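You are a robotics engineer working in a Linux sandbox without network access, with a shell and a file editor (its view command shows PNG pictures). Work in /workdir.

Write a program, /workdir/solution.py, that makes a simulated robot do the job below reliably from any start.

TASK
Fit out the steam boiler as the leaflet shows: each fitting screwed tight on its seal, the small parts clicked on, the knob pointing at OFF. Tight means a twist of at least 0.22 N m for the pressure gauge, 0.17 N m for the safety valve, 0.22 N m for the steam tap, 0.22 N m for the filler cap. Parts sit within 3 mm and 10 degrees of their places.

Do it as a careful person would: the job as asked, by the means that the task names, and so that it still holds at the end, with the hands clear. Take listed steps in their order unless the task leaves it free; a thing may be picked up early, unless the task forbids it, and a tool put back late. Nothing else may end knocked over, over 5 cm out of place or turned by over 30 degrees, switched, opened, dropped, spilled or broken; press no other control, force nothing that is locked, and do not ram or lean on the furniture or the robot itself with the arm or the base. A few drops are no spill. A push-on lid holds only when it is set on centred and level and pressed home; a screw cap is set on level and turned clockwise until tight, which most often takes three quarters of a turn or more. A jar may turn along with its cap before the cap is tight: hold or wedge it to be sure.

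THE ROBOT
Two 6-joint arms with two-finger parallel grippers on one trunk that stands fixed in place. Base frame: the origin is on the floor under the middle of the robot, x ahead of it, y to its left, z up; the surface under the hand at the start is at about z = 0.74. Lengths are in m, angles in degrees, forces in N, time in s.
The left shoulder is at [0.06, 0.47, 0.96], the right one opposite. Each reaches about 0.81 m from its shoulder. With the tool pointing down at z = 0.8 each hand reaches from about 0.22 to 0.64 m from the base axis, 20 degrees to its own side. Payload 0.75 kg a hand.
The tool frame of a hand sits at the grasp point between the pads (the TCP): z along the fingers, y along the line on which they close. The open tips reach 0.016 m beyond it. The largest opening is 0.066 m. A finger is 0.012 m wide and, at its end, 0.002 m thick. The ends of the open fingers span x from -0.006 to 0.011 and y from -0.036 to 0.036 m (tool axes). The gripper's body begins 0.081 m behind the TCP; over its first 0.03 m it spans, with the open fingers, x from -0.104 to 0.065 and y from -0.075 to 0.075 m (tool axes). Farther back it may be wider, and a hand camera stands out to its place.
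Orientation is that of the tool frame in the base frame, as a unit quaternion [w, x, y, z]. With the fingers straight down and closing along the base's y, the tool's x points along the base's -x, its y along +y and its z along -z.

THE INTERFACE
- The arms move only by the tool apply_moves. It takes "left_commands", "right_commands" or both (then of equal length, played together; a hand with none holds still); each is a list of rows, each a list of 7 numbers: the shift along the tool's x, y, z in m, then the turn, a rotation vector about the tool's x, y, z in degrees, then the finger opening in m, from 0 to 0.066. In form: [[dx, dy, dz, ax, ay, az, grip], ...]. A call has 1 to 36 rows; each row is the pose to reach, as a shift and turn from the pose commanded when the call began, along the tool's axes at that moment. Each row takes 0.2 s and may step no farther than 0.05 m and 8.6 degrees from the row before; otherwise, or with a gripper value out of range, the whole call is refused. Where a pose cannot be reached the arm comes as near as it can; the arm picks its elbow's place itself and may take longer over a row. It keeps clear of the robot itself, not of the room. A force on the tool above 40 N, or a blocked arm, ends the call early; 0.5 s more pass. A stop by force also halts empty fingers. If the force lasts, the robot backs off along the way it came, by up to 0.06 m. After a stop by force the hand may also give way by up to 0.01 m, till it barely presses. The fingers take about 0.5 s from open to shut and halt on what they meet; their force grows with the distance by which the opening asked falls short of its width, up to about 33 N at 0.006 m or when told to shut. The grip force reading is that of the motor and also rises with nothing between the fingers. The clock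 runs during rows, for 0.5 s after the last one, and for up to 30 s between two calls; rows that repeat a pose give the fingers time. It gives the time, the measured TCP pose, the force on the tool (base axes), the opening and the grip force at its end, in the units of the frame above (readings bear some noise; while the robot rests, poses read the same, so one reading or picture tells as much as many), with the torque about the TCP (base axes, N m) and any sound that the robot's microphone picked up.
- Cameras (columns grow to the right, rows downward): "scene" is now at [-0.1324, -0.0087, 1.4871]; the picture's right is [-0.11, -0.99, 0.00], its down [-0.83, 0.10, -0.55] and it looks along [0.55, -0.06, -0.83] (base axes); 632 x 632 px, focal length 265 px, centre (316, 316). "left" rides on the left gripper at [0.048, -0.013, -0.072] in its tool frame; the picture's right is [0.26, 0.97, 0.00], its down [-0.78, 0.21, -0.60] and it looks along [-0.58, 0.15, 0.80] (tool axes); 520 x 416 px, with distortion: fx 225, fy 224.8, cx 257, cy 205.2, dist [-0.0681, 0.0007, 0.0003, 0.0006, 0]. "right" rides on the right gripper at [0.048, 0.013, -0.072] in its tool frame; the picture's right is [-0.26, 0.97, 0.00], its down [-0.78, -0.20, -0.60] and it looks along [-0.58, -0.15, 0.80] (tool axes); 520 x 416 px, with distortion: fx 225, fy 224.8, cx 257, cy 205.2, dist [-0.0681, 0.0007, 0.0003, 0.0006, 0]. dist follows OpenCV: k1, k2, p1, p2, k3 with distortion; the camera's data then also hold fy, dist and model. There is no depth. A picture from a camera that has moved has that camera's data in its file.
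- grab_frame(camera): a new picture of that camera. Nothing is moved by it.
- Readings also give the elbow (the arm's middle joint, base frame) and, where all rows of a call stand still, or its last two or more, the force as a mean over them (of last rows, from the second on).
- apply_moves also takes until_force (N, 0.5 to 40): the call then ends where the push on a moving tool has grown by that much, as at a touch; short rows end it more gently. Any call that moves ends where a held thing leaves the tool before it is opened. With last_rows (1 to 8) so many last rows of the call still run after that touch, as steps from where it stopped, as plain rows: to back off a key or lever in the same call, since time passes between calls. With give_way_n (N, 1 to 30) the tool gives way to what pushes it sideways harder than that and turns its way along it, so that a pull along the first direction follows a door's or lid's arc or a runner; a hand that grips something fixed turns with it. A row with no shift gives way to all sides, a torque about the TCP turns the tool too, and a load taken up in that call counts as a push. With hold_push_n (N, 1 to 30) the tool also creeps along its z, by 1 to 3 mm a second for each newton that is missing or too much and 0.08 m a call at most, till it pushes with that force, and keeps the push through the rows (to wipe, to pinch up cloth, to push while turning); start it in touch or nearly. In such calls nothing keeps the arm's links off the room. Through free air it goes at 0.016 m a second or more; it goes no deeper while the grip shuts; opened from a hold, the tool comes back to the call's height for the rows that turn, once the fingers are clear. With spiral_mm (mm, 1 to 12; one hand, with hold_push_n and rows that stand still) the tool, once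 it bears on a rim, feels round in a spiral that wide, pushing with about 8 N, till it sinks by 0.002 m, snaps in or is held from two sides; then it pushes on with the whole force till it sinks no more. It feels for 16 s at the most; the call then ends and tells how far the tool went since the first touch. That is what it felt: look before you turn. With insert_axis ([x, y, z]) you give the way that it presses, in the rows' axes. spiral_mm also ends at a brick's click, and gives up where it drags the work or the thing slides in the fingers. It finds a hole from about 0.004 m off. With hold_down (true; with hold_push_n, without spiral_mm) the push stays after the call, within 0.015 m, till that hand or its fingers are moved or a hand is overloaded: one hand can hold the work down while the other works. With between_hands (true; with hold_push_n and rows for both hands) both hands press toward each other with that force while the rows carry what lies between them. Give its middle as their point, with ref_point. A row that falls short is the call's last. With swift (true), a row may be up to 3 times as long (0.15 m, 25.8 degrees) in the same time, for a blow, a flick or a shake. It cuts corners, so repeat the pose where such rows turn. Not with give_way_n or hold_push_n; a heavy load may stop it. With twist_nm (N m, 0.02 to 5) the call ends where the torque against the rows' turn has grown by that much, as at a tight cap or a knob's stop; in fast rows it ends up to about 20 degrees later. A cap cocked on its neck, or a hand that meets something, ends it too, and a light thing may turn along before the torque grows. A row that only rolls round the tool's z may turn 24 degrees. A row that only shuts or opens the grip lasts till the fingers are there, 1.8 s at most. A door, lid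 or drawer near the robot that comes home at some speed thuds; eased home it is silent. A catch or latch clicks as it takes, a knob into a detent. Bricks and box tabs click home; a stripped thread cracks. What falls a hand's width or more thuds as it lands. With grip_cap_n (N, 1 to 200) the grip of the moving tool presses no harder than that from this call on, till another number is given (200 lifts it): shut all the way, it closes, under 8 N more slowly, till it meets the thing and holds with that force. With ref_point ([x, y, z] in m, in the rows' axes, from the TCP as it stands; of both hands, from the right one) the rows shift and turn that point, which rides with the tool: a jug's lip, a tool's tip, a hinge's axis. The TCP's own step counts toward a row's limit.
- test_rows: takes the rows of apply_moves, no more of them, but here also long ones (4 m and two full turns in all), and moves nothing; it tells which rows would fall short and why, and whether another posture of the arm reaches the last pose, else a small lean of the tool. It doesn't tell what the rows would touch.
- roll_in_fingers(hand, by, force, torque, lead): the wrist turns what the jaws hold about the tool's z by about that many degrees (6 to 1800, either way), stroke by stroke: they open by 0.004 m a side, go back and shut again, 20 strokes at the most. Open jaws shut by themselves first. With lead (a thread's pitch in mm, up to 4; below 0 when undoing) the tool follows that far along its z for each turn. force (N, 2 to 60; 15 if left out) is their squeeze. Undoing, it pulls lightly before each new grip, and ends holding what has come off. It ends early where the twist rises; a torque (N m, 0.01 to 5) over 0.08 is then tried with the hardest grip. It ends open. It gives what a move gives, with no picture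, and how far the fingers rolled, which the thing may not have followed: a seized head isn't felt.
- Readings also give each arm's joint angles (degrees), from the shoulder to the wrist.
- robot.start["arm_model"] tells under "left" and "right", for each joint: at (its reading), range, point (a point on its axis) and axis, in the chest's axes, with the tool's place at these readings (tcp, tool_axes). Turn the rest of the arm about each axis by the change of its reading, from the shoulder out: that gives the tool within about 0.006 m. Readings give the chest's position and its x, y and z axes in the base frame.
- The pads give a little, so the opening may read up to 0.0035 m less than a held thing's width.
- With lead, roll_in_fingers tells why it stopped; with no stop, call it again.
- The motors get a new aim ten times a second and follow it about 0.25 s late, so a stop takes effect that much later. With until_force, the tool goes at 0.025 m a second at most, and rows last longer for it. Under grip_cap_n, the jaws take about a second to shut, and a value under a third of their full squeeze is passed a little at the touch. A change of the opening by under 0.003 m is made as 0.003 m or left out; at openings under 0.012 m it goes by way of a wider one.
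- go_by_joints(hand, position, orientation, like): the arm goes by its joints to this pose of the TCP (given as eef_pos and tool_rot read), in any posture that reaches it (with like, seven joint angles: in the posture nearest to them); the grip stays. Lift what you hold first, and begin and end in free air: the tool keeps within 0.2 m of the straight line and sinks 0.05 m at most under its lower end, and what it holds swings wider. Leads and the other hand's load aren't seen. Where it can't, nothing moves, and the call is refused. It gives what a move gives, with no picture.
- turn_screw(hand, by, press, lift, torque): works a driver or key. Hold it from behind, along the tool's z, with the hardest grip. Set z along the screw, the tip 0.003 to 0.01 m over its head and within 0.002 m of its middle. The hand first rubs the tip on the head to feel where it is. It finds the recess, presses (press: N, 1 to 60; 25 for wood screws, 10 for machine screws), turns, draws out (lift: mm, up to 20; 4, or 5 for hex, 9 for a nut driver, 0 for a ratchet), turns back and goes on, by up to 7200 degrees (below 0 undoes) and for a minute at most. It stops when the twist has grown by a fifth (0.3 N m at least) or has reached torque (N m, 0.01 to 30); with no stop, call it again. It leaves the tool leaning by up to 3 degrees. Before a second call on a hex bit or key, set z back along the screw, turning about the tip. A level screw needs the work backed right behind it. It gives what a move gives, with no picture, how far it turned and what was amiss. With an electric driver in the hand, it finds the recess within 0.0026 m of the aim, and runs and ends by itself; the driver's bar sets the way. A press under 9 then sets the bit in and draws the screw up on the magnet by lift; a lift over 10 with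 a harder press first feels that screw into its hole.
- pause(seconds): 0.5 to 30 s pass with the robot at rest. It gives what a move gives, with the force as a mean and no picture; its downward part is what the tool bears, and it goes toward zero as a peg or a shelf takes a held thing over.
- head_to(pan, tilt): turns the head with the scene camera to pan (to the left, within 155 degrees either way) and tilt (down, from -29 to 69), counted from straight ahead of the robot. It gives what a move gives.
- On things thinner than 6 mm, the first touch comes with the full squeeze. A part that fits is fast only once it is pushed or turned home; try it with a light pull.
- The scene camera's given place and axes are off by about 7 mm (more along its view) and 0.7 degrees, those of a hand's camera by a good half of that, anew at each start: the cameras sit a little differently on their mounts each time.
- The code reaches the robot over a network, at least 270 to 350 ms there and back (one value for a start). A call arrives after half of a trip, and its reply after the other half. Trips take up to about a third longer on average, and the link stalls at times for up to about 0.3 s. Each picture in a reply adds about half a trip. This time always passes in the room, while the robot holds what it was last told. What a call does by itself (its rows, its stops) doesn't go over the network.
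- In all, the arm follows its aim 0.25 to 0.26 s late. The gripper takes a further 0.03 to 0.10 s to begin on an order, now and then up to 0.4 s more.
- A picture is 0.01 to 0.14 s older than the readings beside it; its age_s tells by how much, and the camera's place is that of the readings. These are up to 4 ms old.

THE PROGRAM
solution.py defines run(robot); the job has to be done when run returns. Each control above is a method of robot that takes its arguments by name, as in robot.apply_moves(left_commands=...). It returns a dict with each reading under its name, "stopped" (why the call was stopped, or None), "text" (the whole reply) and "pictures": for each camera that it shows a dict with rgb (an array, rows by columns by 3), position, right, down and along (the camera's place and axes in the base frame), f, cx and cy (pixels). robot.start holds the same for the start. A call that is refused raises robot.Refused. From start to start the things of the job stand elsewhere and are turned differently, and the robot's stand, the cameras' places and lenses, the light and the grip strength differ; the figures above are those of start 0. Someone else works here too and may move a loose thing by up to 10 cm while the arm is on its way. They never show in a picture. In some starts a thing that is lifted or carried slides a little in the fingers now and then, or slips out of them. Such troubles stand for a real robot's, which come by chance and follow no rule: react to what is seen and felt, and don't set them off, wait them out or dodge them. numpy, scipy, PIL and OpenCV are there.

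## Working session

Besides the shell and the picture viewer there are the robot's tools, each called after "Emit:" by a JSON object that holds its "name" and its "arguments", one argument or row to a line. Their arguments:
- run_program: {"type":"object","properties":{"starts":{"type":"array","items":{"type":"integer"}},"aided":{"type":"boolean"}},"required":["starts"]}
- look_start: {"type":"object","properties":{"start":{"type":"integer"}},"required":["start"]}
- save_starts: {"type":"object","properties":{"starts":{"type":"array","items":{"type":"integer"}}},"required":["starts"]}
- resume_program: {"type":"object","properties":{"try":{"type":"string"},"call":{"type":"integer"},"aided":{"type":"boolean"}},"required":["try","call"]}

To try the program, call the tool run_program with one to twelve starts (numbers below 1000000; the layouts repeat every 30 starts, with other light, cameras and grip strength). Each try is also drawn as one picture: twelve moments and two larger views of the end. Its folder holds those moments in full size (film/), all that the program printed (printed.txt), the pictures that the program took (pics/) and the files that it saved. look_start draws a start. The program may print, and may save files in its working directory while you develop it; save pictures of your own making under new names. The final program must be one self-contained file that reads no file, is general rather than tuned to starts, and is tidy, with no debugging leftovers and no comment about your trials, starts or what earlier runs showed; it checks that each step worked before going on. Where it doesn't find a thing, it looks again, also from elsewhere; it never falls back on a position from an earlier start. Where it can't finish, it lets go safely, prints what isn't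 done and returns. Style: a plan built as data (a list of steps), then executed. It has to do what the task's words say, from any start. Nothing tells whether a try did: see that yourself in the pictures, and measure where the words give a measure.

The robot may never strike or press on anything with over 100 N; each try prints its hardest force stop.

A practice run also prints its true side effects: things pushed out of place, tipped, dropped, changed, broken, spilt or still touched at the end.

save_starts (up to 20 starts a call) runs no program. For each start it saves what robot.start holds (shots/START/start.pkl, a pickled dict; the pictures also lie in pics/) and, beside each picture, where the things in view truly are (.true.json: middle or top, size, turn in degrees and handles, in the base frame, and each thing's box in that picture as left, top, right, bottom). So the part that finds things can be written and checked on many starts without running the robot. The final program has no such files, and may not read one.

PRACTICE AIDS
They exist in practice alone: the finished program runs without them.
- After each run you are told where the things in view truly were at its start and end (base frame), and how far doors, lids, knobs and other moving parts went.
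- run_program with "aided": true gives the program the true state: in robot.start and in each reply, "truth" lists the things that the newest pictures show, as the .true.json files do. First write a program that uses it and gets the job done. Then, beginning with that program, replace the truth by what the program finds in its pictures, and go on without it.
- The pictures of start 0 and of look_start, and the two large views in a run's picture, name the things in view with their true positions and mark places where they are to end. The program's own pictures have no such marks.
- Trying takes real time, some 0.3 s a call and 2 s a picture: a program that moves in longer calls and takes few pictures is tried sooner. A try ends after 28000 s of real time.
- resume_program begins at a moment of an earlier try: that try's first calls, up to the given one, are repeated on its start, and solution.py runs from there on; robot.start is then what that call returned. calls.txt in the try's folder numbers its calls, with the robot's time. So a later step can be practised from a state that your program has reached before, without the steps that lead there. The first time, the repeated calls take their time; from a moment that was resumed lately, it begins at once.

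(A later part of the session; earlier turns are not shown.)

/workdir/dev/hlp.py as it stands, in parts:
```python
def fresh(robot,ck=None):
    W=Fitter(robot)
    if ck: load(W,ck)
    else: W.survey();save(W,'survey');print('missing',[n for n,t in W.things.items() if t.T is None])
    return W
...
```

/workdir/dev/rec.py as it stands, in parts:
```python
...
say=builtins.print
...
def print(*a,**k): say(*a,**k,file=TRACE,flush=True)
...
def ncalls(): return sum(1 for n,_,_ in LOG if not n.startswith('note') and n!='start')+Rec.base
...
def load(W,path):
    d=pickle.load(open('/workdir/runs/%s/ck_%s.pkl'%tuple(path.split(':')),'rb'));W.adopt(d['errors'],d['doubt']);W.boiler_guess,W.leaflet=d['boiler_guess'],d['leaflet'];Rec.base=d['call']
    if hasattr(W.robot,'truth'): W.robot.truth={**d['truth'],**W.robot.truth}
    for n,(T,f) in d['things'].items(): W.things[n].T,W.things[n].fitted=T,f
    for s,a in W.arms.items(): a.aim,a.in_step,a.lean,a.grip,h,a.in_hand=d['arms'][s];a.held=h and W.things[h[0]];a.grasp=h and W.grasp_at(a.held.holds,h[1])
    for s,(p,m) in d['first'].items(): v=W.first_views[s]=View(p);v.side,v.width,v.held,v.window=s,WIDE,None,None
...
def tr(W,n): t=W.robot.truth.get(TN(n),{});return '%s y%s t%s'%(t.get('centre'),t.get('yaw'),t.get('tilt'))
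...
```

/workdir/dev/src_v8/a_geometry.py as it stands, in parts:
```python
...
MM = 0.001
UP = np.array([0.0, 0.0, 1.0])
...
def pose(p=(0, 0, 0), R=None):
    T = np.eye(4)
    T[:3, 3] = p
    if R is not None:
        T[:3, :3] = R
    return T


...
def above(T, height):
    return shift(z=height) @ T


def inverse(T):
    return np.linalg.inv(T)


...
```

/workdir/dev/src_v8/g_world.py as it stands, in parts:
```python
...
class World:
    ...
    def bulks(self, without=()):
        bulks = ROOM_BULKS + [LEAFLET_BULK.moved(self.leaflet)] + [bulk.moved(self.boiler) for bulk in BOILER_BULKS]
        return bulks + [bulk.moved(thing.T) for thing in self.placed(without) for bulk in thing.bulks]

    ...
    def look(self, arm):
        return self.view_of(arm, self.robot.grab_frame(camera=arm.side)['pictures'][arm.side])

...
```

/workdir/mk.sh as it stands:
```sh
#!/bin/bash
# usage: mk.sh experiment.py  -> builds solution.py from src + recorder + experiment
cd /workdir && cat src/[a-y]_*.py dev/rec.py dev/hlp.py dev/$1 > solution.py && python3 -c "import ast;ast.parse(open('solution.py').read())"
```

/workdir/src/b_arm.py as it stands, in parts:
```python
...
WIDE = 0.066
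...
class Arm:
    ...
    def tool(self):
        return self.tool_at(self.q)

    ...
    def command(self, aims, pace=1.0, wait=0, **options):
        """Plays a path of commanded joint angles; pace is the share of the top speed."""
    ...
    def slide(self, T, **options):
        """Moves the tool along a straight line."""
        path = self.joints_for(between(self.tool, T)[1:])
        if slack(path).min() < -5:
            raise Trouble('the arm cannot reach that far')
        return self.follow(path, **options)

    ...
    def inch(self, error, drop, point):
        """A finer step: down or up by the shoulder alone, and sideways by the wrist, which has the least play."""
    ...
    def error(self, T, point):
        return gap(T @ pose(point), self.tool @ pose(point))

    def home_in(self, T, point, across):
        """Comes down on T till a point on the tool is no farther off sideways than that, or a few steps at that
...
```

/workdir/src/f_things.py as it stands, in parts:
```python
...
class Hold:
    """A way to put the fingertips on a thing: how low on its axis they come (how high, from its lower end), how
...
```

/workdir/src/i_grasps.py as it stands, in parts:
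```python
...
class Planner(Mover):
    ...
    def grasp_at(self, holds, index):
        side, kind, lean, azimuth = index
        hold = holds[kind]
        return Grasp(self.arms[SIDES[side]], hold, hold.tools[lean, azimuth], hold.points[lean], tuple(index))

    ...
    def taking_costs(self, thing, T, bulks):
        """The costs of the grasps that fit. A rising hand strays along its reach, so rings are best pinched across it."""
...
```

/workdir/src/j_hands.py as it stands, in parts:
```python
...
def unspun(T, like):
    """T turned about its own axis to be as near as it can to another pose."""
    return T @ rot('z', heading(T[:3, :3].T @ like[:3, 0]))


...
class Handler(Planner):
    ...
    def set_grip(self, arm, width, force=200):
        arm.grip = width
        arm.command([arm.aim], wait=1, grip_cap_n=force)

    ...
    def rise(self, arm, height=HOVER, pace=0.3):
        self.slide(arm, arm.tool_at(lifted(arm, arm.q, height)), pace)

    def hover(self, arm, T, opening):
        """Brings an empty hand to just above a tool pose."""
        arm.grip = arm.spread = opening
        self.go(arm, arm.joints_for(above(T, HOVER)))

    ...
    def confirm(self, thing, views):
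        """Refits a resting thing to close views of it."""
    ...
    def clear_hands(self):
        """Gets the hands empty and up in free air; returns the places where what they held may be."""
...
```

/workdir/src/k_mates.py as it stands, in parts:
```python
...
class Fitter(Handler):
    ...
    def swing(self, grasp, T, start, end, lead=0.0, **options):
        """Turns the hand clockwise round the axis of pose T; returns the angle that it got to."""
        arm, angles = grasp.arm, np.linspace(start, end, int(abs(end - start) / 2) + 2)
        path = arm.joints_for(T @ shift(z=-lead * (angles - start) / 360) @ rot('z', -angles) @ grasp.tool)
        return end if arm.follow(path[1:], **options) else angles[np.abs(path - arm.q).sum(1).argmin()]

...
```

```bash
cd /workdir/dev; cat e26.py e31.py | cut -c1-260; grep -n "seal" e4.py e7.py e11.py e12.py e23.py | cut -c1-200; grep -n "def seal" -A6 src_v4/f_things.py src_v5/f_things.py src_v6/f_things.py | cut -c1-200
```

```text
def curve(W,name,holds):
    step=[s for s in PLAN if s.part==name][0];th=W.things[name];CUR[0]=name
    def action(W,th,step):
        arm,_=W.insert(th,step);W.let_go(arm);W.report_seat(th,step,W.inspect(arm,th,step.site));save(W,'on_'+name.split()[1])
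        start=th.T
        place=lambda:unspun(W.boiler@on_boiler(step.site,step.seat+(step.rest-step.seat)*max(0,1-th.turned/1080)),start)
        g,stroke=W.best_stroke(th,holds[0]);arm=g.arm;W.report_stroke(g,stroke);seen=W.surround(g,place(),step.site)
        while th.turned<1000:
            n=min(stroke,1005-th.turned);W.set_grip(arm,0);a=W.swing(g,seen@place(),0,n,.0015,pace=.6,twist_nm=.2);W.report_turn(arm,th,a,1);th.turned+=a
            if not arm.in_step: arm.relax()
            W.set_grip(arm,holds[0].opening(.004))
            if arm.in_step: W.swing(g,seen@place(),a,0,pace=.9);print('      err',(arm.error(seen@place()@g.tool,g.point)[:3]*1e3).round(1))
            else: W.rise(arm);seen=W.surround(g,place(),step.site)
        W.rise(arm);save(W,'near_'+name.split()[1])
        for hold in holds:
            g,stroke=W.best_stroke(th,hold);arm=g.arm;W.report_stroke(g,stroke);miss=0
            for tw in ([.06,.06,.1,.14,.18,.22,.26,.3,.35,.4,.5] if hold is holds[0] else [.3,.4,.5,.6]):
                seen=W.surround(g,place(),step.site);W.set_grip(arm,0)
                a=W.swing(g,seen@place(),0,min(stroke,60 if tw<.07 or hold is not holds[0] else 36),0,pace=.15,twist_nm=tw);print('  tw',tw,'fired' if 'torque' in arm.stop else arm.stop[-30:],end='');W.report_turn(arm,th,a,1)
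                miss+='torque' not in arm.stop and tw>.07
                arm.relax();W.set_grip(arm,hold.opening(.004));W.rise(arm)
                if miss>2: break
        W.set_grip(arm,WIDE);W.report_seat(th,step,W.inspect(arm,th,step.site))
    print('==',name)
    if W.carry_out(step._replace(action=action)): save(W,name.split()[1])
def main(robot):
    global VERBOSE,TRIES;VERBOSE=False;TRIES=3
    s=which(robot);W=fresh(robot)
    c={6:'steam tap',3:'safety valve',8:'pressure gauge'}.get(s)
    if c: curve(W,c,W.things[c].holds[:1]+[Hold(5,23.5)]*(s==3))
    simple(W,{6:['red handwheel'],3:[],8:[],0:['green seal','blue seal','heat knob'],4:['green seal','red seal','heat knob','green lens'],7:['green seal','steam tap','red handwheel']}[s])
def main(robot):
    global TRIES;TRIES=3
    W=fresh(robot);k=int(abs(robot.start['left_eef_pos'][0])*1e4)
    name=['black seal','green seal','green seal'][k%3];th=W.things[name];CUR[0]=name;black=name[0]=='b'
    inner,outer=(19.8,25.8) if black else (9.05,15.05);chord=np.sqrt(inner**2-HALF_TIP**2)
    def attempt(f):
        try: f();return True
        except Trouble as t:
            print('TROUBLE',t);W.find(th,[th.centre]+W.clear_hands());return False
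    def spot():
        x,y=W.free_spots(th,W.bulks([th]))[1 if black else 0];return W.by_spin(th,th.resting(0,x,y,TABLE),range(24),W.bulks([th]),True)
    for th.misses in range(4):
        if attempt(lambda:W.set_down(*W.bring(th,spot()))): break
    th.misses=0;keep=list(th.holds);side=0 if black else 1
    trials=[Hold(0.2,2*outer-s,3,leans=l,loose=True) for s,l in ([(3,(0,8)),(8,(0,8)),(14,(0,8))] if black else [(3,(0,8)),(6,(0,8)),(3,(22,23)),(6,(22,23))])]
    for h in trials:
        if robot.time>480: break
        th.holds=[h];c=W.taking_costs(th,th.T,W.bulks([th]));c[1-side]=np.inf;print('-- width %.1f'%(h.width*1e3))
        if np.isinf(c.min()): continue
        g=W.grasp_at(th.holds,np.unravel_index(c.argmin(),c.shape));T=th.resting(0,*th.T[:2,3],TABLE);T=unspun(T,th.T)
        attempt(lambda:(W.take(th,g),W.set_down(g.arm,T)))
    th.holds=[[Hold(0.2,2*outer-(8 if black else 4.5),3,leans=(0,55),loose=True)],[Hold(1.2,outer-chord,3,aside=(outer+chord)/2,leans=(0,55))]][k//3%2]
    simple(W,[name],plan=FITTING[:2])
e4.py:8:        if 'board' in n: out.append(slab((-s[0]/2,s[0]/2),(-s[1]/2,s[1]/2),(740,z if 'seal' in n else 760)).moved(shift(c[0]*MM,c[1]*MM)@rot('z',t['yaw'])))
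e4.py:54:            if (c[1]>-0.02)!=(s=='left') or 'board' in n or 'leaflet' in n or 'stand' in n or ('seal' in n and 'black' not in n and 'green' not in n): continue
e4.py:60:            for i in range(2 if 'seal' in n or 'stand' in n else 4): pick.append(np.argmax(np.min([norm(u-u[j],axis=1) for j in pick],0)-8*d))
e7.py:14:    for n,site,entry in (('black seal','WATER',31),('green seal','STEAM',23),('red seal','SAFETY',23),('blue seal','GAUGE',23)):
e7.py:19:    save(W,'seals')
e11.py:3:    for n in ('black seal','red seal'):
e11.py:12:            W.look(arm);print(n,h,(arm.tool-T)[:3,3]*1e3,arm.width,robot.truth[n]['centre'],robot.truth[n]['tilt'],robot.truth['seal board']['centre'],robot.truth['seal board']['tilt'])
e12.py:5:    for n,site,entry in (('green seal','STEAM',23),('blue seal','GAUGE',23),('black seal','WATER',31)):
e23.py:17:    for n in ('red seal','blue seal'):
src_v4/f_things.py:109:def seal(name, colour, inner, outer, cradle=None):
src_v4/f_things.py-110-    """A small ring is pinched lightly. A big one is cradled off its peg, and else taken by its wall."""
src_v4/f_things.py-111-    chord = np.sqrt(inner ** 2 - HALF_TIP ** 2)
src_v4/f_things.py-112-    holds = [Hold(0.2, 2 * outer - 2.2, most_lean=55, loose=True)] if cradle is None else \
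src_v4/f_things.py-113-        [Hold(-10.5, cradle, 12, most_lean=30, loose=True),
src_v4/f_things.py-114-         Hold(0.6, outer - chord, aside=(outer + chord) / 2, most_lean=55)]
src_v4/f_things.py-115-    return Thing(name, colour, ring(colour, inner, outer, 4), [post(outer, 0, 4)], holds=holds, squeeze=20)
--
src_v5/f_things.py:111:def seal(name, colour, inner, outer, cradle=None):
src_v5/f_things.py-112-    """A small ring is pinched lightly. A big one is cradled off its peg, and else taken by its wall."""
src_v5/f_things.py-113-    chord = np.sqrt(inner ** 2 - HALF_TIP ** 2)
src_v5/f_things.py-114-    holds = [Hold(0.2, 2 * outer - 2.2, most_lean=55, loose=True)] if cradle is None else \
src_v5/f_things.py-115-        [Hold(-10.5, cradle, 12, most_lean=30, loose=True),
src_v5/f_things.py-116-         Hold(0.6, outer - chord, aside=(outer + chord) / 2, most_lean=55)]
src_v5/f_things.py-117-    return Thing(name, colour, ring(colour, inner, outer, 4), [post(outer, 0, 4)], holds=holds, squeeze=20)
--
src_v6/f_things.py:116:def seal(name, colour, inner, outer, cradle=None):
src_v6/f_things.py-117-    """A small ring is pinched lightly. A big one is cradled off its peg, and else taken by its wall."""
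src_v6/f_things.py-118-    chord = np.sqrt(inner ** 2 - HALF_TIP ** 2)
src_v6/f_things.py-119-    holds = [Hold(0.2, 2 * outer - 2.2, leans=(0, 55), loose=True)] if cradle is None else \
src_v6/f_things.py-120-        [Hold(-10.5, cradle, 12, leans=(0, 30), loose=True),
src_v6/f_things.py-121-         Hold(0.6, outer - chord, aside=(outer + chord) / 2, leans=(0, 55))]
src_v6/f_things.py-122-    return Thing(name, colour, ring(colour, inner, outer, 4), [post(outer, 0, 4)], holds=holds, squeeze=20)
```

```bash
cd /workdir/dev; python3 - <<'E'
import pickle
L=pickle.load(open('/workdir/runs/075_start37/log.pkl','rb'))
L=[l for l in L if not l[0].startswith('note')]
for i in range(107,114):
    n,k,o=L[i]; t=o.get('truth'); 
    if isinstance(t,dict): t=t.get('things')
    print(i,n,[ (a['centre'],a['size'],a['yaw'],a['tilt']) for a in (t or []) if a['name']=='black seal'])
for i in range(178,184):
    n,k,o=L[i]; t=o.get('truth'); 
    if isinstance(t,dict): t=t.get('things')
    print(i,n,[ (a['centre'],a['size'],a['yaw'],a['tilt']) for a in (t or []) if a['name']=='black seal'])
print([a for a in t if a['name']=='black seal'])
E
sed -n 70,200p rec.py | cut -c1-250
```

```text
107 apply_moves [([0.54, 0.436, 0.764], [0.052, 0.052, 0.004], -54.0, 0)]
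108 apply_moves [([0.54, 0.436, 0.764], [0.052, 0.052, 0.004], -54.0, 0)]
109 apply_moves [([0.539, 0.436, 0.764], [0.052, 0.052, 0.004], -54.0, 0)]
110 apply_moves [([0.536, 0.436, 0.764], [0.052, 0.052, 0.004], -56.0, 0)]
111 go_by_joints [([0.536, 0.436, 0.764], [0.052, 0.052, 0.004], -56.0, 0)]
112 apply_moves [([0.536, 0.436, 0.764], [0.052, 0.052, 0.004], -56.0, 0)]
113 grab_frame [([0.536, 0.436, 0.764], [0.052, 0.052, 0.004], -56.0, 0)]
178 apply_moves [([0.53, 0.435, 0.764], [0.052, 0.052, 0.004], -55.0, 0)]
179 apply_moves [([0.531, 0.436, 0.764], [0.052, 0.052, 0.004], -55.0, 1)]
180 apply_moves [([0.53, 0.437, 0.804], [0.052, 0.052, 0.004], -55.0, 1)]
181 go_by_joints [([0.53, 0.436, 0.804], [0.052, 0.052, 0.004], -56.0, 1)]
182 apply_moves [([0.533, 0.436, 0.808], [0.052, 0.052, 0.004], -56.0, 1)]
183 grab_frame [([0.533, 0.436, 0.808], [0.052, 0.052, 0.004], -56.0, 1)]
[{'name': 'black seal', 'centre': [0.533, 0.436, 0.808], 'size': [0.052, 0.052, 0.004], 'yaw': -56.0, 'tilt': 1, 'foot_top_z': [0.806, 0.811]}]
@hook(Handler,'sight')
def _(old,W,arm,site,rest):
    T=old(W,arm,site,rest);e=-arm.error(T,arm.in_hand[:3,3])*E6;note('sight',e=e,name=arm.held.name,in_hand=arm.in_hand)
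    if e[2]<rest[2,3]*0+[s.entry-s.rest for s in FITTING if s.part==arm.held.name][0]+8: print('   sight c%d'%ncalls(),e.round(1)[:5],MERIT,tr(W,arm.held.name))
    return T
@hook(Arm,'sink')
def _(old,arm,T,p,**k):
    c=ncalls();left=old(arm,T,p,**k);who=caller()
    if who in('insert','slip_over','shove'): print('  sink c%d n%d'%(ncalls(),ncalls()-c),(-arm.error(T,p)*E6).round(1)[:5],'w%.1f F%.0f'%(arm.width*1e3,norm(arm.force)),tr(arm,CUR[0]),sounds(arm))
    return left
@hook(Arm,'rub')
def _(old,arm,T,p):
    c=ncalls();R=old(arm,T,p);print('  rub n%d'%(ncalls()-c),(gap(R,T)[:2]*1e3).round(1));return R
@hook(Arm,'push')
def _(old,s,T,p,*a,**k):
    c=s.clicks;n=ncalls();left=old(s,T,p,*a,**k);print('  push c%d n%d left %.1f click %d'%(ncalls(),ncalls()-n,left*1e3,s.clicks-c),s.side[0],'lean %.0f'%angle_between(s.tool[:3,2],-UP),(s.error(T,p)[:2]*1e3).round(1),tr(s,CUR[0]));return left
@hook(Handler,'inspect')
def _(old,W,arm,th,site):
    T=old(W,arm,th,site);print('  seat c%d'%ncalls(),(T[:3,3]*1e3).round(1),'tilt %.1f head %.0f'%(angle_between(T[:3,2],UP),heading(T[:3,0])),tr(W,th.name));return T
@hook(Fitter,'best_stroke')
def _(old,W,th):
    g,stroke=old(W,th);print('  strokes c%d'%ncalls(),g.arm.side,stroke,'lean %.0f'%angle_between(g.tool[:3,2],-UP));return g,stroke
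@hook(Fitter,'swing')
def _(old,W,g,T,a,b,*r,**k):
    e=old(W,g,T,a,b,*r,**k);arm=g.arm
    if 'twist_nm' in k: print('  turn %.0f'%(e-a),'g%.0f M %.2f'%(arm.reply[arm.side+'_grasp_force'],arm.twist(T)),tr(W,CUR[0])[15:],arm.stop[-28:] if 'tool pass' not in arm.stop else 'FORCE')
    return e
@hook(Handler,'shove')
def _(old,W,th,sh):
    print('  shove',th.name,'c%d t%.0f'%(ncalls(),W.robot.time),(apply(th.T,th.shape.centre)*1e3).round(),'tilt %.0f'%angle_between(th.T[:3,2],UP),tr(W,th.name),'%.1f %s %s way %.0f h%.0f'%(sh.cost,sh.pusher.arm.side,'rake' if sh.pusher.width else 't
```

```bash
cd /workdir/dev; cat > e33.py <<'E'
def main(robot):
    W=fresh(robot);k=int(abs(robot.start['left_eef_pos'][0])*1e4);arm=W.arms['left'];res=[]
    # past, less (None = shut), cap, twist
    V={'A':(1,None,1.5,0),'B':(1,None,3,0),'C':(8.5,3.5,200,45),'D':(8.5,5,1.2,0),'E':(0.5,None,6,45),'F':(8.5,5,1.2,45)}
    for name,span in (('black seal',260),('green seal',140)):
        th=W.things[name];R=th.shape.corners[:,0].max()/MM;t0=robot.time
        while robot.time<t0+span:
            k+=1;v='ABCDEF'[k%6];past,less,cap,tw=V[v]
            th.holds=[Hold(-past,2*R-(less or 0),past+2,leans=(0,15),loose=99)];c=W.taking_costs(th,th.T,W.bulks([th]));c[1]=np.inf
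            c=np.maximum(np.maximum(c,np.roll(c,3,-1)),np.roll(c,2,-1))
            if np.isinf(c.min()): t0-=30;continue
            g=W.grasp_at(th.holds,np.unravel_index(c.argmin(),c.shape));hold=g.hold;planned=th.T;views=[]
            def st(): t=robot.truth[name];return '%.1f/%.1f z%.0f:%.0f t%d'%(arm.width*1e3,arm.squeeze,(arm.tool[2,3]-start[2,3])*1e3,(t['centre'][2]-.764)*1e3,t['tilt'])+('L' if 'left the' in arm.stop else '')
            try:
                W.hover(arm,planned@g.tool,min(WIDE,(2*R+12)*MM))
                for height in (0.016,0.008):
                    views.append(W.look(arm));W.confirm(th,views);target=unspun(th.T,planned)@g.tool;W.slide(arm,above(target,height),0.1)
                t=robot.truth[name];home=np.array(t['centre'])-robot.truth['seal board']['centre']
                if t['tilt']>3 or abs(t['centre'][2]-.764)>.0015: print('askew',tr(W,name));break
                arm.home_in(target,g.point,.6*MM);start=arm.tool;W.set_grip(arm,(2*R+3)*MM);W.set_grip(arm,hold.width if less else 0,cap);log=[st()]
                for _ in range(2): arm.command([arm.aim],wait=1);log.append(st())
                arm.held,arm.grasp,arm.in_hand=th,g,inverse(arm.tool)@th.T;n=ncalls();log.append('|')
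                if tw:
                    for a in (0,15,30): W.swing(g._replace(tool=inverse(th.T)@start),above(th.T,a/45*.009),a,a+15,-.009*8,pace=.3);log.append(st())
                else:
                    T=above(start,.009)
                    for _ in range(8):
                        if arm.error(T,g.point)[2]>0: arm.inch(arm.error(T,g.point),-3*MM,g.point);log.append(st())
                W.rise(arm,pace=.12);log.append(st());W.look(arm);t=robot.truth[name];z=(t['centre'][2]-.764)*1e3
                print(name[:3],v,'c%d'%ncalls(),'OK ' if z>20 else 'NO ','  '.join(log),'b',robot.truth['seal board']['centre'][2],robot.truth['seal board']['yaw'])
                res.append(v+'-+'[int(z>=20)])
                if z>=20:
                    W.slide(arm,above(arm.tool,(14-z)*MM),.15)
                    for _ in range(2):
                        W.look(arm);d=home+robot.truth['seal board']['centre']-robot.truth[name]['centre']
                        arm.home_in(pose(d+UP*.007)@arm.tool,g.point,.5*MM)
                arm.held=None;W.set_grip(arm,(2*R+8)*MM)
                if z>=20: W.rise(arm)
            except Trouble as t: print('TROUBLE',t,tr(W,name));arm.held=None;W.clear_hands();break
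        W.clear_hands();res.append('|')
    say(' '.join(res))
E
cd ..; ./mk.sh e33.py
```

```text
(no output)
```

Emit:
{"name": "run_program", "arguments": {
  "starts": [37,60,61,62,64,65,69,70,71,74,76,79],
  "aided": true
}}

```text
start 37: the program ran to its end; ended at 378 s after 196 calls; force stops 0; side effects: none; picture: runs/076_start37/film.png
truly, at the start (base frame, m): blue seal middle [0.441, 0.448, 0.764], turned -54.0 degrees; red seal middle [0.482, 0.391, 0.764], turned -54.0 degrees; green seal middle [0.502, 0.492, 0.764], turned -54.0 degrees; black seal middle [0.543, 0.435, 0.764], turned -54.0 degrees; strainer middle [0.309, 0.444, 0.759], turned -17.0 degrees; pressure gauge middle [0.49, -0.227, 0.772], turned 36.0 degrees; safety valve middle [0.326, 0.063, 0.753], turned -97.0 degrees; steam tap middle [0.277, -0.228, 0.751], turned 92.0 degrees; filler cap middle [0.64, -0.113, 0.763], turned -146.0 degrees; red handwheel middle [0.393, -0.296, 0.748], turned -108.0 degrees; green lamp lens middle [0.572, 0.279, 0.748], turned -122.0 degrees; heat knob middle [0.275, -0.036, 0.75], turned -177.0 degrees; blue outlet stopper middle [0.47, -0.334, 0.75], turned -109.0 degrees; stopper stand middle [0.305, -0.105, 0.75], turned -90.0 degrees; fitting board middle [0.484, -0.169, 0.75], turned -90.0 degrees; seal board middle [0.494, 0.443, 0.754], turned -54.0 degrees
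truly, at the end (base frame, m): blue seal middle [0.438, 0.447, 0.764], turned -53.0 degrees; red seal middle [0.478, 0.39, 0.764], turned -55.0 degrees; green seal middle [0.499, 0.489, 0.764], turned -127.0 degrees; black seal middle [0.429, 0.45, 0.761], turned -166.0 degrees; strainer middle [0.309, 0.444, 0.759], turned -17.0 degrees; pressure gauge middle [0.49, -0.227, 0.772], turned 36.0 degrees; safety valve middle [0.326, 0.063, 0.753], turned -97.0 degrees; steam tap middle [0.277, -0.228, 0.751], turned 92.0 degrees; filler cap middle [0.64, -0.113, 0.763], turned -146.0 degrees; red handwheel middle [0.393, -0.296, 0.748], turned -108.0 degrees; green lamp lens middle [0.572, 0.279, 0.748], turned -122.0 degrees; heat knob middle [0.275, -0.036, 0.75], turned -177.0 degrees; blue outlet stopper middle [0.47, -0.334, 0.75], turned -109.0 degrees; seal board middle [0.491, 0.441, 0.754], turned -55.0 degrees; leaflet middle [0.776, 0.191, 0.873], turned -74.0 degrees; fitting board middle [0.484, -0.169, 0.75], turned -90.0 degrees
F- | B- C+ D- E- |

start 60: the program ran to its end; ended at 533 s after 318 calls; force stops 0; side effects: none; picture: runs/076_start60/film.png
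truly, at the start (base frame, m): blue seal middle [0.454, 0.379, 0.764], turned -118.0 degrees; red seal middle [0.421, 0.317, 0.764], turned -118.0 degrees; green seal middle [0.52, 0.344, 0.764], turned -118.0 degrees; black seal middle [0.488, 0.282, 0.764], turned -118.0 degrees; strainer middle [0.291, 0.23, 0.759], turned 105.0 degrees; pressure gauge middle [0.568, -0.437, 0.762], turned 49.0 degrees; safety valve middle [0.642, -0.298, 0.753], turned 118.0 degrees; steam tap middle [0.306, -0.402, 0.751], turned 27.0 degrees; filler cap middle [0.57, -0.311, 0.773], turned 96.0 degrees; red handwheel middle [0.374, -0.261, 0.748], turned -95.0 degrees; green lamp lens middle [0.317, -0.007, 0.748], turned -40.0 degrees; heat knob middle [0.69, -0.182, 0.75], turned -176.0 degrees; blue outlet stopper middle [0.388, -0.466, 0.75], turned -123.0 degrees; stopper stand middle [0.305, -0.205, 0.75], turned -90.0 degrees; seal board middle [0.473, 0.329, 0.754], turned -118.0 degrees; fitting board middle [0.5, -0.305, 0.75], turned -90.0 degrees
truly, at the end (base frame, m): blue seal middle [0.452, 0.378, 0.764], turned -118.0 degrees; red seal middle [0.419, 0.317, 0.764], turned -118.0 degrees; green seal middle [0.518, 0.343, 0.764], turned 176.0 degrees; black seal middle [0.487, 0.284, 0.767], turned 114.0 degrees; strainer middle [0.291, 0.23, 0.759], turned 105.0 degrees; pressure gauge middle [0.568, -0.437, 0.762], turned 49.0 degrees; safety valve middle [0.642, -0.298, 0.753], turned 118.0 degrees; steam tap middle [0.306, -0.402, 0.751], turned 27.0 degrees; filler cap middle [0.57, -0.311, 0.773], turned 96.0 degrees; red handwheel middle [0.374, -0.261, 0.748], turned -95.0 degrees; red lamp lens middle [0.598, 0.043, 0.748], turned 179.0 degrees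; green lamp lens middle [0.317, -0.007, 0.748], turned -40.0 degrees; heat knob middle [0.69, -0.182, 0.75], turned -176.0 degrees; blue outlet stopper middle [0.388, -0.466, 0.75], turned -123.0 degrees; seal board middle [0.47, 0.329, 0.754], turned -118.0 degrees; stopper stand middle [0.305, -0.205, 0.75], turned -90.0 degrees
A- B- C+ D- E- F- | B- C- D+ E- |

start 61: the program ran to its end; ended at 286 s after 132 calls; force stops 0; side effects: none; picture: runs/076_start61/film.png
truly, at the start (base frame, m): black seal middle [0.584, 0.378, 0.764], turned -89.0 degrees; strainer middle [0.413, 0.493, 0.759], turned 38.0 degrees; pressure gauge middle [0.33, -0.059, 0.762], turned 100.0 degrees; safety valve middle [0.553, -0.322, 0.762], turned -156.0 degrees; filler cap middle [0.459, -0.173, 0.763], turned 165.0 degrees; red handwheel middle [0.369, 0.024, 0.748], turned -173.0 degrees; red lamp lens middle [0.399, 0.274, 0.748], turned -76.0 degrees; green lamp lens middle [0.341, 0.134, 0.748], turned -123.0 degrees; heat knob middle [0.592, -0.402, 0.75], turned -164.0 degrees; blue outlet stopper middle [0.361, -0.346, 0.75], turned -136.0 degrees; stopper stand middle [0.355, -0.155, 0.75], turned -90.0 degrees
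truly, at the end (base frame, m): blue seal middle [0.507, 0.445, 0.764], turned -89.0 degrees; red seal middle [0.509, 0.375, 0.764], turned -89.0 degrees; green seal middle [0.582, 0.446, 0.764], turned -123.0 degrees; black seal middle [0.578, 0.377, 0.765], turned -131.0 degrees; strainer middle [0.413, 0.493, 0.759], turned 38.0 degrees; pressure gauge middle [0.33, -0.059, 0.762], turned 100.0 degrees; safety valve middle [0.553, -0.322, 0.762], turned -156.0 degrees; steam tap middle [0.631, -0.042, 0.751], turned 135.0 degrees; filler cap middle [0.459, -0.173, 0.763], turned 165.0 degrees; red handwheel middle [0.369, 0.024, 0.748], turned -173.0 degrees; green lamp lens middle [0.341, 0.134, 0.748], turned -123.0 degrees; heat knob middle [0.592, -0.402, 0.75], turned -164.0 degrees; blue outlet stopper middle [0.361, -0.346, 0.75], turned -136.0 degrees; seal board middle [0.548, 0.411, 0.754], turned -89.0 degrees; stopper stand middle [0.355, -0.155, 0.75], turned -90.0 degrees; leaflet middle [0.8, 0.084, 0.873], turned -85.0 degrees
F- | B- E- |

start 62: the program ran to its end; ended at 561 s after 330 calls; force stops 0; side effects: none; picture: runs/076_start62/film.png
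truly, at the start (base frame, m): red seal middle [0.566, 0.25, 0.764], turned -68.0 degrees; black seal middle [0.636, 0.278, 0.764], turned -68.0 degrees; strainer middle [0.333, 0.272, 0.759], turned -127.0 degrees; pressure gauge middle [0.337, -0.143, 0.762], turned 113.0 degrees; safety valve middle [0.58, -0.449, 0.763], turned -31.0 degrees; steam tap middle [0.666, -0.078, 0.751], turned -86.0 degrees; filler cap middle [0.606, -0.383, 0.773], turned -116.0 degrees; red handwheel middle [0.528, -0.553, 0.748], turned -112.0 degrees; red lamp lens middle [0.327, 0.062, 0.748], turned -59.0 degrees; green lamp lens middle [0.562, 0.145, 0.748], turned 55.0 degrees; heat knob middle [0.336, -0.434, 0.75], turned 135.0 degrees; blue outlet stopper middle [0.421, -0.275, 0.75], turned 83.0 degrees; stopper stand middle [0.355, -0.255, 0.75], turned -90.0 degrees; fitting board middle [0.577, -0.393, 0.75], turned -90.0 degrees; seal board middle [0.59, 0.298, 0.754], turned -68.0 degrees
truly, at the end (base frame, m): green seal middle [0.61, 0.342, 0.764], turned -158.0 degrees; black seal middle [0.619, 0.275, 0.765], turned -153.0 degrees; strainer middle [0.333, 0.272, 0.759], turned -127.0 degrees; pressure gauge middle [0.337, -0.143, 0.762], turned 113.0 degrees; safety valve middle [0.58, -0.449, 0.763], turned -31.0 degrees; steam tap middle [0.666, -0.078, 0.751], turned -86.0 degrees; filler cap middle [0.606, -0.383, 0.773], turned -116.0 degrees; red handwheel middle [0.528, -0.553, 0.748], turned -112.0 degrees; red lamp lens middle [0.327, 0.062, 0.748], turned -59.0 degrees; heat knob middle [0.336, -0.434, 0.75], turned 135.0 degrees; blue outlet stopper middle [0.421, -0.275, 0.75], turned 83.0 degrees; seal board middle [0.583, 0.3, 0.754],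 turned -78.0 degrees; stopper stand middle [0.355, -0.255, 0.75], turned -90.0 degrees; leaflet middle [0.828, 0.015, 0.873], turned -93.0 degrees; fitting board middle [0.577, -0.393, 0.75], turned -90.0 degrees
F- A- B+ C- D- | F- A- B- C- D- |

start 64: the program ran to its end; ended at 438 s after 264 calls; force stops 0; side effects: none; picture: runs/076_start64/film.png
truly, at the start (base frame, m): blue seal middle [0.508, 0.372, 0.764], turned -58.0 degrees; red seal middle [0.545, 0.313, 0.764], turned -58.0 degrees; green seal middle [0.571, 0.413, 0.764], turned -58.0 degrees; black seal middle [0.609, 0.353, 0.764], turned -58.0 degrees; strainer middle [0.352, 0.346, 0.759], turned 160.0 degrees; safety valve middle [0.307, -0.347, 0.753], turned 113.0 degrees; steam tap middle [0.301, -0.278, 0.751], turned -166.0 degrees; filler cap middle [0.648, -0.114, 0.763], turned 159.0 degrees; red handwheel middle [0.414, -0.27, 0.748], turned 94.0 degrees; green lamp lens middle [0.324, 0.14, 0.748], turned -124.0 degrees; heat knob middle [0.337, -0.037, 0.75], turned -26.0 degrees; blue outlet stopper middle [0.516, -0.12, 0.75], turned -1.0 degrees; stopper stand middle [0.355, -0.155, 0.75], turned -90.0 degrees; seal board middle [0.56, 0.364, 0.754], turned -58.0 degrees
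truly, at the end (base frame, m): blue seal middle [0.507, 0.374, 0.764], turned -57.0 degrees; red seal middle [0.545, 0.315, 0.764], turned -57.0 degrees; green seal middle [0.564, 0.411, 0.763], turned -84.0 degrees; black seal middle [0.609, 0.355, 0.764], turned -160.0 degrees; strainer middle [0.352, 0.346, 0.759], turned 160.0 degrees; safety valve middle [0.307, -0.347, 0.753], turned 113.0 degrees; steam tap middle [0.301, -0.278, 0.751], turned -166.0 degrees; filler cap middle [0.648, -0.114, 0.763], turned 159.0 degrees; red handwheel middle [0.414, -0.27, 0.748], turned 94.0 degrees; green lamp lens middle [0.324, 0.14, 0.748], turned -124.0 degrees; heat knob middle [0.337, -0.037, 0.75], turned -26.0 degrees; blue outlet stopper middle [0.516, -0.12, 0.75], turned -1.0 degrees; seal board middle [0.56, 0.366, 0.754], turned -57.0 degrees; leaflet middle [0.827, 0.13, 0.873], turned -91.0 degrees; stopper stand middle [0.355, -0.155, 0.75], turned -90.0 degrees; fitting board middle [0.55, -0.255, 0.75], turned -90.0 degrees
F+ A- B- C+ D- E- | F- |

start 65: the program ran to its end; ended at 369 s after 188 calls; force stops 0; side effects: none; picture: runs/076_start65/film.png
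truly, at the start (base frame, m): blue seal middle [0.488, 0.408, 0.764], turned -101.0 degrees; red seal middle [0.475, 0.34, 0.764], turned -101.0 degrees; green seal middle [0.562, 0.394, 0.764], turned -101.0 degrees; black seal middle [0.549, 0.326, 0.764], turned -101.0 degrees; strainer middle [0.343, 0.398, 0.759], turned -115.0 degrees; pressure gauge middle [0.604, -0.074, 0.762], turned -105.0 degrees; safety valve middle [0.354, -0.378, 0.753], turned -91.0 degrees; steam tap middle [0.525, -0.177, 0.751], turned 84.0 degrees; filler cap middle [0.359, -0.439, 0.763], turned -54.0 degrees; red handwheel middle [0.306, -0.247, 0.748], turned 153.0 degrees; red lamp lens middle [0.296, 0.169, 0.748], turned 131.0 degrees; heat knob middle [0.724, -0.221, 0.75], turned 177.0 degrees; blue outlet stopper middle [0.383, -0.137, 0.75], turned 97.0 degrees; stopper stand middle [0.305, -0.155, 0.75], turned -90.0 degrees; fitting board middle [0.439, -0.294, 0.75], turned -81.0 degrees; seal board middle [0.521, 0.366, 0.754], turned -101.0 degrees
truly, at the end (base frame, m): blue seal middle [0.486, 0.409, 0.764], turned -102.0 degrees; red seal middle [0.472, 0.34, 0.764], turned -102.0 degrees; green seal middle [0.56, 0.394, 0.764], turned -176.0 degrees; black seal middle [0.543, 0.324, 0.767], turned -147.0 degrees; strainer middle [0.343, 0.398, 0.759], turned -115.0 degrees; pressure gauge middle [0.604, -0.074, 0.762], turned -105.0 degrees; safety valve middle [0.354, -0.378, 0.753], turned -91.0 degrees; steam tap middle [0.525, -0.177, 0.751], turned 84.0 degrees; filler cap middle [0.359, -0.439, 0.763], turned -54.0 degrees; red handwheel middle [0.306, -0.247, 0.748], turned 153.0 degrees; red lamp lens middle [0.296, 0.169, 0.748], turned 131.0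 degrees; green lamp lens middle [0.558, 0.152, 0.748], turned 33.0 degrees; heat knob middle [0.724, -0.221, 0.75], turned 177.0 degrees; blue outlet stopper middle [0.383, -0.137, 0.75], turned 97.0 degrees; seal board middle [0.518, 0.366, 0.754], turned -102.0 degrees; fitting board middle [0.439, -0.294, 0.75], turned -81.0 degrees
F- | B- C- D+ E- |

start 69: the program ran to its end; ended at 374 s after 199 calls; force stops 0; side effects: none; picture: runs/076_start69/film.png
truly, at the start (base frame, m): red seal middle [0.525, 0.375, 0.764], turned -107.0 degrees; black seal middle [0.597, 0.353, 0.764], turned -107.0 degrees; strainer middle [0.372, 0.312, 0.759], turned 167.0 degrees; pressure gauge middle [0.661, -0.211, 0.762], turned -45.0 degrees; safety valve middle [0.371, -0.292, 0.753], turned 14.0 degrees; steam tap middle [0.643, -0.147, 0.751], turned -45.0 degrees; filler cap middle [0.45, -0.418, 0.763], turned -107.0 degrees; red handwheel middle [0.421, -0.223, 0.748], turned 87.0 degrees; red lamp lens middle [0.307, 0.256, 0.748], turned 25.0 degrees; green lamp lens middle [0.352, 0.105, 0.748], turned -60.0 degrees; heat knob middle [0.636, -0.382, 0.75], turned -34.0 degrees; blue outlet stopper middle [0.379, -0.095, 0.75], turned -140.0 degrees; stopper stand middle [0.355, -0.155, 0.75], turned -90.0 degrees; seal board middle [0.574, 0.397, 0.754], turned -107.0 degrees; fitting board middle [0.55, -0.255, 0.75], turned -90.0 degrees
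truly, at the end (base frame, m): blue seal middle [0.536, 0.414, 0.764], turned -116.0 degrees; green seal middle [0.603, 0.382, 0.764], turned -116.0 degrees; black seal middle [0.575, 0.319, 0.766], turned 118.0 degrees; strainer middle [0.372, 0.312, 0.759], turned 167.0 degrees; pressure gauge middle [0.661, -0.211, 0.762], turned -45.0 degrees; safety valve middle [0.371, -0.292, 0.753], turned 14.0 degrees; steam tap middle [0.643, -0.147, 0.751], turned -45.0 degrees; filler cap middle [0.45, -0.418, 0.763], turned -107.0 degrees; red handwheel middle [0.421, -0.223, 0.748], turned 87.0 degrees; red lamp lens middle [0.307, 0.256, 0.748], turned 25.0 degrees; green lamp lens middle [0.352, 0.105, 0.748], turned -60.0 degrees; heat knob middle [0.636, -0.382, 0.75], turned -34.0 degrees; blue outlet stopper middle [0.379, -0.095, 0.75], turned -140.0 degrees; seal board middle [0.556, 0.365, 0.754], turned -116.0 degrees; stopper stand middle [0.355, -0.155, 0.75], turned -90.0 degrees; leaflet middle [0.823, 0.067, 0.873], turned -80.0 degrees
A- B- C- D- E+ | |

start 70: the program ran to its end; ended at 626 s after 390 calls; force stops 0; side effects: none; picture: runs/076_start70/film.png
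truly, at the start (base frame, m): red seal middle [0.502, 0.353, 0.764], turned -61.0 degrees; green seal middle [0.534, 0.45, 0.764], turned -61.0 degrees; black seal middle [0.568, 0.389, 0.764], turned -61.0 degrees; strainer middle [0.369, 0.337, 0.759], turned -24.0 degrees; pressure gauge middle [0.592, 0.012, 0.762], turned -103.0 degrees; safety valve middle [0.572, -0.233, 0.752], turned 31.0 degrees; steam tap middle [0.469, -0.135, 0.751], turned -77.0 degrees; filler cap middle [0.573, -0.137, 0.763], turned 34.0 degrees; red handwheel middle [0.374, -0.155, 0.748], turned 66.0 degrees; green lamp lens middle [0.27, 0.321, 0.748], turned -57.0 degrees; heat knob middle [0.311, -0.331, 0.75], turned -123.0 degrees; blue outlet stopper middle [0.301, -0.256, 0.75], turned -141.0 degrees; stopper stand middle [0.305, -0.155, 0.75], turned -90.0 degrees; seal board middle [0.52, 0.403, 0.754], turned -61.0 degrees; fitting board middle [0.476, -0.292, 0.75], turned -78.0 degrees; leaflet middle [0.754, 0.072, 0.873], turned -87.0 degrees
truly, at the end (base frame, m): blue seal middle [0.466, 0.421, 0.764], turned -60.0 degrees; red seal middle [0.501, 0.362, 0.764], turned -60.0 degrees; green seal middle [0.528, 0.452, 0.763], turned -170.0 degrees; black seal middle [0.565, 0.395, 0.767], turned 127.0 degrees; strainer middle [0.369, 0.337, 0.759], turned -24.0 degrees; pressure gauge middle [0.592, 0.012, 0.762], turned -103.0 degrees; safety valve middle [0.572, -0.233, 0.752], turned 31.0 degrees; steam tap middle [0.469, -0.135, 0.751], turned -77.0 degrees; filler cap middle [0.573, -0.137, 0.763], turned 34.0 degrees; red handwheel middle [0.374, -0.155, 0.748], turned 66.0 degrees; green lamp lens middle [0.27, 0.321, 0.748], turned -57.0 degrees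; heat knob middle [0.311, -0.331, 0.75], turned -123.0 degrees; blue outlet stopper middle [0.301, -0.256, 0.75], turned -141.0 degrees; seal board middle [0.518, 0.411, 0.754], turned -60.0 degrees; fitting board middle [0.476, -0.292, 0.75], turned -78.0 degrees; stopper stand middle [0.305, -0.155, 0.75], turned -90.0 degrees
E- F- A- B- C+ D- E+ | F- A- B- C- D+ |

start 71: the program ran to its end; ended at 542 s after 300 calls; force stops 0; side effects: none; picture: runs/076_start71/film.png
truly, at the start (base frame, m): blue seal middle [0.332, 0.28, 0.764], turned -68.0 degrees; red seal middle [0.358, 0.215, 0.764], turned -68.0 degrees; green seal middle [0.401, 0.308, 0.764], turned -68.0 degrees; black seal middle [0.428, 0.243, 0.764], turned -68.0 degrees; strainer middle [0.606, 0.095, 0.759], turned -137.0 degrees; pressure gauge middle [0.291, -0.201, 0.762], turned 163.0 degrees; safety valve middle [0.649, -0.309, 0.752], turned 117.0 degrees; steam tap middle [0.602, -0.109, 0.751], turned 167.0 degrees; filler cap middle [0.499, -0.331, 0.773], turned -127.0 degrees; red handwheel middle [0.298, -0.054, 0.748], turned -152.0 degrees; red lamp lens middle [0.329, 0.086, 0.748], turned -65.0 degrees; green lamp lens middle [0.287, 0.066, 0.748], turned 62.0 degrees; heat knob middle [0.331, -0.369, 0.75], turned -18.0 degrees; blue outlet stopper middle [0.318, -0.441, 0.75], turned -138.0 degrees; stopper stand middle [0.305, -0.305, 0.75], turned -90.0 degrees; seal board middle [0.382, 0.262, 0.754], turned -68.0 degrees
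truly, at the end (base frame, m): blue seal middle [0.33, 0.279, 0.764], turned -68.0 degrees; red seal middle [0.356, 0.215, 0.764], turned -68.0 degrees; green seal middle [0.4, 0.309, 0.764], turned -152.0 degrees; black seal middle [0.425, 0.244, 0.764], turned 170.0 degrees; strainer middle [0.606, 0.095, 0.759], turned -137.0 degrees; pressure gauge middle [0.291, -0.201, 0.762], turned 163.0 degrees; safety valve middle [0.649, -0.309, 0.752], turned 117.0 degrees; filler cap middle [0.499, -0.331, 0.773], turned -127.0 degrees; red handwheel middle [0.298, -0.054, 0.748], turned -152.0 degrees; red lamp lens middle [0.329, 0.086, 0.748], turned -65.0 degrees; green lamp lens middle [0.287, 0.066, 0.748], turned 62.0 degrees; heat knob middle [0.331, -0.369, 0.75], turned -18.0 degrees; blue outlet stopper middle [0.318, -0.441, 0.75], turned -138.0 degrees; seal board middle [0.38, 0.262, 0.754], turned -68.0 degrees; stopper stand middle [0.305, -0.305, 0.75], turned -90.0 degrees; fitting board middle [0.488, -0.421, 0.75], turned -67.0 degrees
E- F- A- B- C+ D- | E- F- A- B- |

start 74: the program ran to its end; ended at 483 s after 274 calls; force stops 0; side effects: none; picture: runs/076_start74/film.png
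truly, at the start (base frame, m): blue seal middle [0.483, 0.463, 0.764], turned -63.0 degrees; red seal middle [0.515, 0.4, 0.764], turned -63.0 degrees; green seal middle [0.55, 0.497, 0.764], turned -63.0 degrees; black seal middle [0.582, 0.434, 0.764], turned -63.0 degrees; strainer middle [0.305, 0.284, 0.759], turned 25.0 degrees; pressure gauge middle [0.594, -0.116, 0.772], turned -124.0 degrees; safety valve middle [0.4, -0.085, 0.752], turned -14.0 degrees; steam tap middle [0.44, -0.318, 0.751], turned -168.0 degrees; filler cap middle [0.6, 0.007, 0.763], turned 81.0 degrees; red handwheel middle [0.315, -0.243, 0.748], turned 25.0 degrees; red lamp lens middle [0.449, 0.318, 0.748], turned 90.0 degrees; heat knob middle [0.285, -0.033, 0.75], turned 53.0 degrees; blue outlet stopper middle [0.377, -0.059, 0.75], turned -77.0 degrees; stopper stand middle [0.305, -0.105, 0.75], turned -90.0 degrees; fitting board middle [0.526, -0.185, 0.75], turned -86.0 degrees; seal board middle [0.535, 0.45, 0.754], turned -63.0 degrees
truly, at the end (base frame, m): blue seal middle [0.481, 0.459, 0.764], turned -63.0 degrees; red seal middle [0.513, 0.397, 0.764], turned -62.0 degrees; green seal middle [0.546, 0.493, 0.764], turned -130.0 degrees; black seal middle [0.578, 0.423, 0.765], turned 171.0 degrees; strainer middle [0.305, 0.284, 0.759], turned 25.0 degrees; pressure gauge middle [0.594, -0.116, 0.772], turned -124.0 degrees; safety valve middle [0.4, -0.085, 0.752], turned -14.0 degrees; steam tap middle [0.44, -0.318, 0.751], turned -168.0 degrees; filler cap middle [0.6, 0.007, 0.763], turned 81.0 degrees; red handwheel middle [0.315, -0.243, 0.748], turned 25.0 degrees; red lamp lens middle [0.449, 0.318, 0.748], turned 90.0 degrees; heat knob middle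 [0.285, -0.033, 0.75], turned 53.0 degrees; blue outlet stopper middle [0.377, -0.059, 0.75], turned -77.0 degrees; seal board middle [0.532, 0.446, 0.754], turned -62.0 degrees; stopper stand middle [0.305, -0.105, 0.75], turned -90.0 degrees
C+ D- E- F- | B- C- D- E- |

start 76: the program ran to its end; ended at 476 s after 281 calls; force stops 0; side effects: none; picture: runs/076_start76/film.png
truly, at the start (base frame, m): blue seal middle [0.472, 0.359, 0.764], turned -99.0 degrees; red seal middle [0.461, 0.289, 0.764], turned -99.0 degrees; green seal middle [0.546, 0.347, 0.764], turned -99.0 degrees; black seal middle [0.535, 0.278, 0.764], turned -99.0 degrees; strainer middle [0.361, 0.238, 0.759], turned 127.0 degrees; pressure gauge middle [0.437, -0.251, 0.762], turned -163.0 degrees; safety valve middle [0.313, -0.238, 0.753], turned 29.0 degrees; filler cap middle [0.649, -0.16, 0.773], turned 72.0 degrees; red handwheel middle [0.329, 0.016, 0.748], turned 164.0 degrees; red lamp lens middle [0.361, 0.524, 0.748], turned -179.0 degrees; green lamp lens middle [0.663, 0.428, 0.748], turned -5.0 degrees; heat knob middle [0.348, -0.323, 0.75], turned -92.0 degrees; blue outlet stopper middle [0.374, 0.117, 0.75], turned 136.0 degrees; stopper stand middle [0.355, -0.155, 0.75], turned -90.0 degrees; fitting board middle [0.594, -0.232, 0.75], turned -91.0 degrees; seal board middle [0.506, 0.318, 0.754], turned -99.0 degrees
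truly, at the end (base frame, m): blue seal middle [0.467, 0.361, 0.764], turned -97.0 degrees; red seal middle [0.458, 0.293, 0.764], turned -97.0 degrees; green seal middle [0.534, 0.349, 0.763], turned -119.0 degrees; black seal middle [0.533, 0.283, 0.764], turned 133.0 degrees; strainer middle [0.361, 0.238, 0.759], turned 127.0 degrees; pressure gauge middle [0.437, -0.251, 0.762], turned -163.0 degrees; safety valve middle [0.313, -0.238, 0.753], turned 29.0 degrees; filler cap middle [0.649, -0.16, 0.773], turned 72.0 degrees; red handwheel middle [0.329, 0.016, 0.748], turned 164.0 degrees; green lamp lens middle [0.663, 0.428, 0.748], turned -5.0 degrees; heat knob middle [0.348, -0.323, 0.75], turned -92.0 degrees; blue outlet stopper middle [0.374, 0.117, 0.75], turned 136.0 degrees; seal board middle [0.502, 0.322, 0.754], turned -97.0 degrees; stopper stand middle [0.355, -0.155, 0.75], turned -90.0 degrees; leaflet middle [0.842, 0.028, 0.873], turned -96.0 degrees
C- D+ E- F- A- B+ | C- D- |

start 79: the program ran to its end; ended at 643 s after 379 calls; force stops 0; side effects: none; picture: runs/076_start79/film.png
truly, at the start (base frame, m): blue seal middle [0.46, 0.4, 0.764], turned -90.0 degrees; red seal middle [0.46, 0.33, 0.764], turned -90.0 degrees; green seal middle [0.535, 0.4, 0.764], turned -90.0 degrees; black seal middle [0.535, 0.33, 0.764], turned -90.0 degrees; strainer middle [0.348, 0.356, 0.759], turned -2.0 degrees; pressure gauge middle [0.291, 0.05, 0.762], turned -156.0 degrees; safety valve middle [0.629, -0.188, 0.753], turned -87.0 degrees; steam tap middle [0.411, -0.326, 0.754], turned -17.0 degrees; filler cap middle [0.4, -0.199, 0.768], turned -25.0 degrees; red handwheel middle [0.304, -0.227, 0.748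], turned -54.0 degrees; red lamp lens middle [0.455, 0.521, 0.748], turned 139.0 degrees; heat knob middle [0.27, -0.366, 0.75], turned 110.0 degrees; blue outlet stopper middle [0.295, 0.17, 0.75], turned -167.0 degrees; stopper stand middle [0.305, -0.155, 0.75], turned -90.0 degrees; seal board middle [0.5, 0.365, 0.754], turned -90.0 degrees; fitting board middle [0.506, -0.269, 0.75], turned -85.0 degrees
truly, at the end (base frame, m): blue seal middle [0.458, 0.403, 0.764], turned -89.0 degrees; red seal middle [0.459, 0.334, 0.764], turned -89.0 degrees; green seal middle [0.534, 0.404, 0.764], turned 145.0 degrees; black seal middle [0.535, 0.334, 0.764], turned 138.0 degrees; strainer middle [0.348, 0.356, 0.759], turned -2.0 degrees; pressure gauge middle [0.291, 0.05, 0.762], turned -156.0 degrees; safety valve middle [0.629, -0.188, 0.753], turned -87.0 degrees; steam tap middle [0.411, -0.326, 0.754], turned -17.0 degrees; filler cap middle [0.4, -0.199, 0.768], turned -25.0 degrees; red handwheel middle [0.304, -0.227, 0.748], turned -54.0 degrees; red lamp lens middle [0.455, 0.521, 0.748], turned 139.0 degrees; heat knob middle [0.27, -0.366, 0.75], turned 110.0 degrees; blue outlet stopper middle [0.295, 0.17, 0.75], turned -167.0 degrees; seal board middle [0.498, 0.369, 0.754], turned -90.0 degrees; leaflet middle [0.733, 0.134, 0.873], turned -96.0 degrees; fitting board middle [0.506, -0.269, 0.75], turned -85.0 degrees
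C+ D- E- F- A- B- | C- D+ E- F+ |
```

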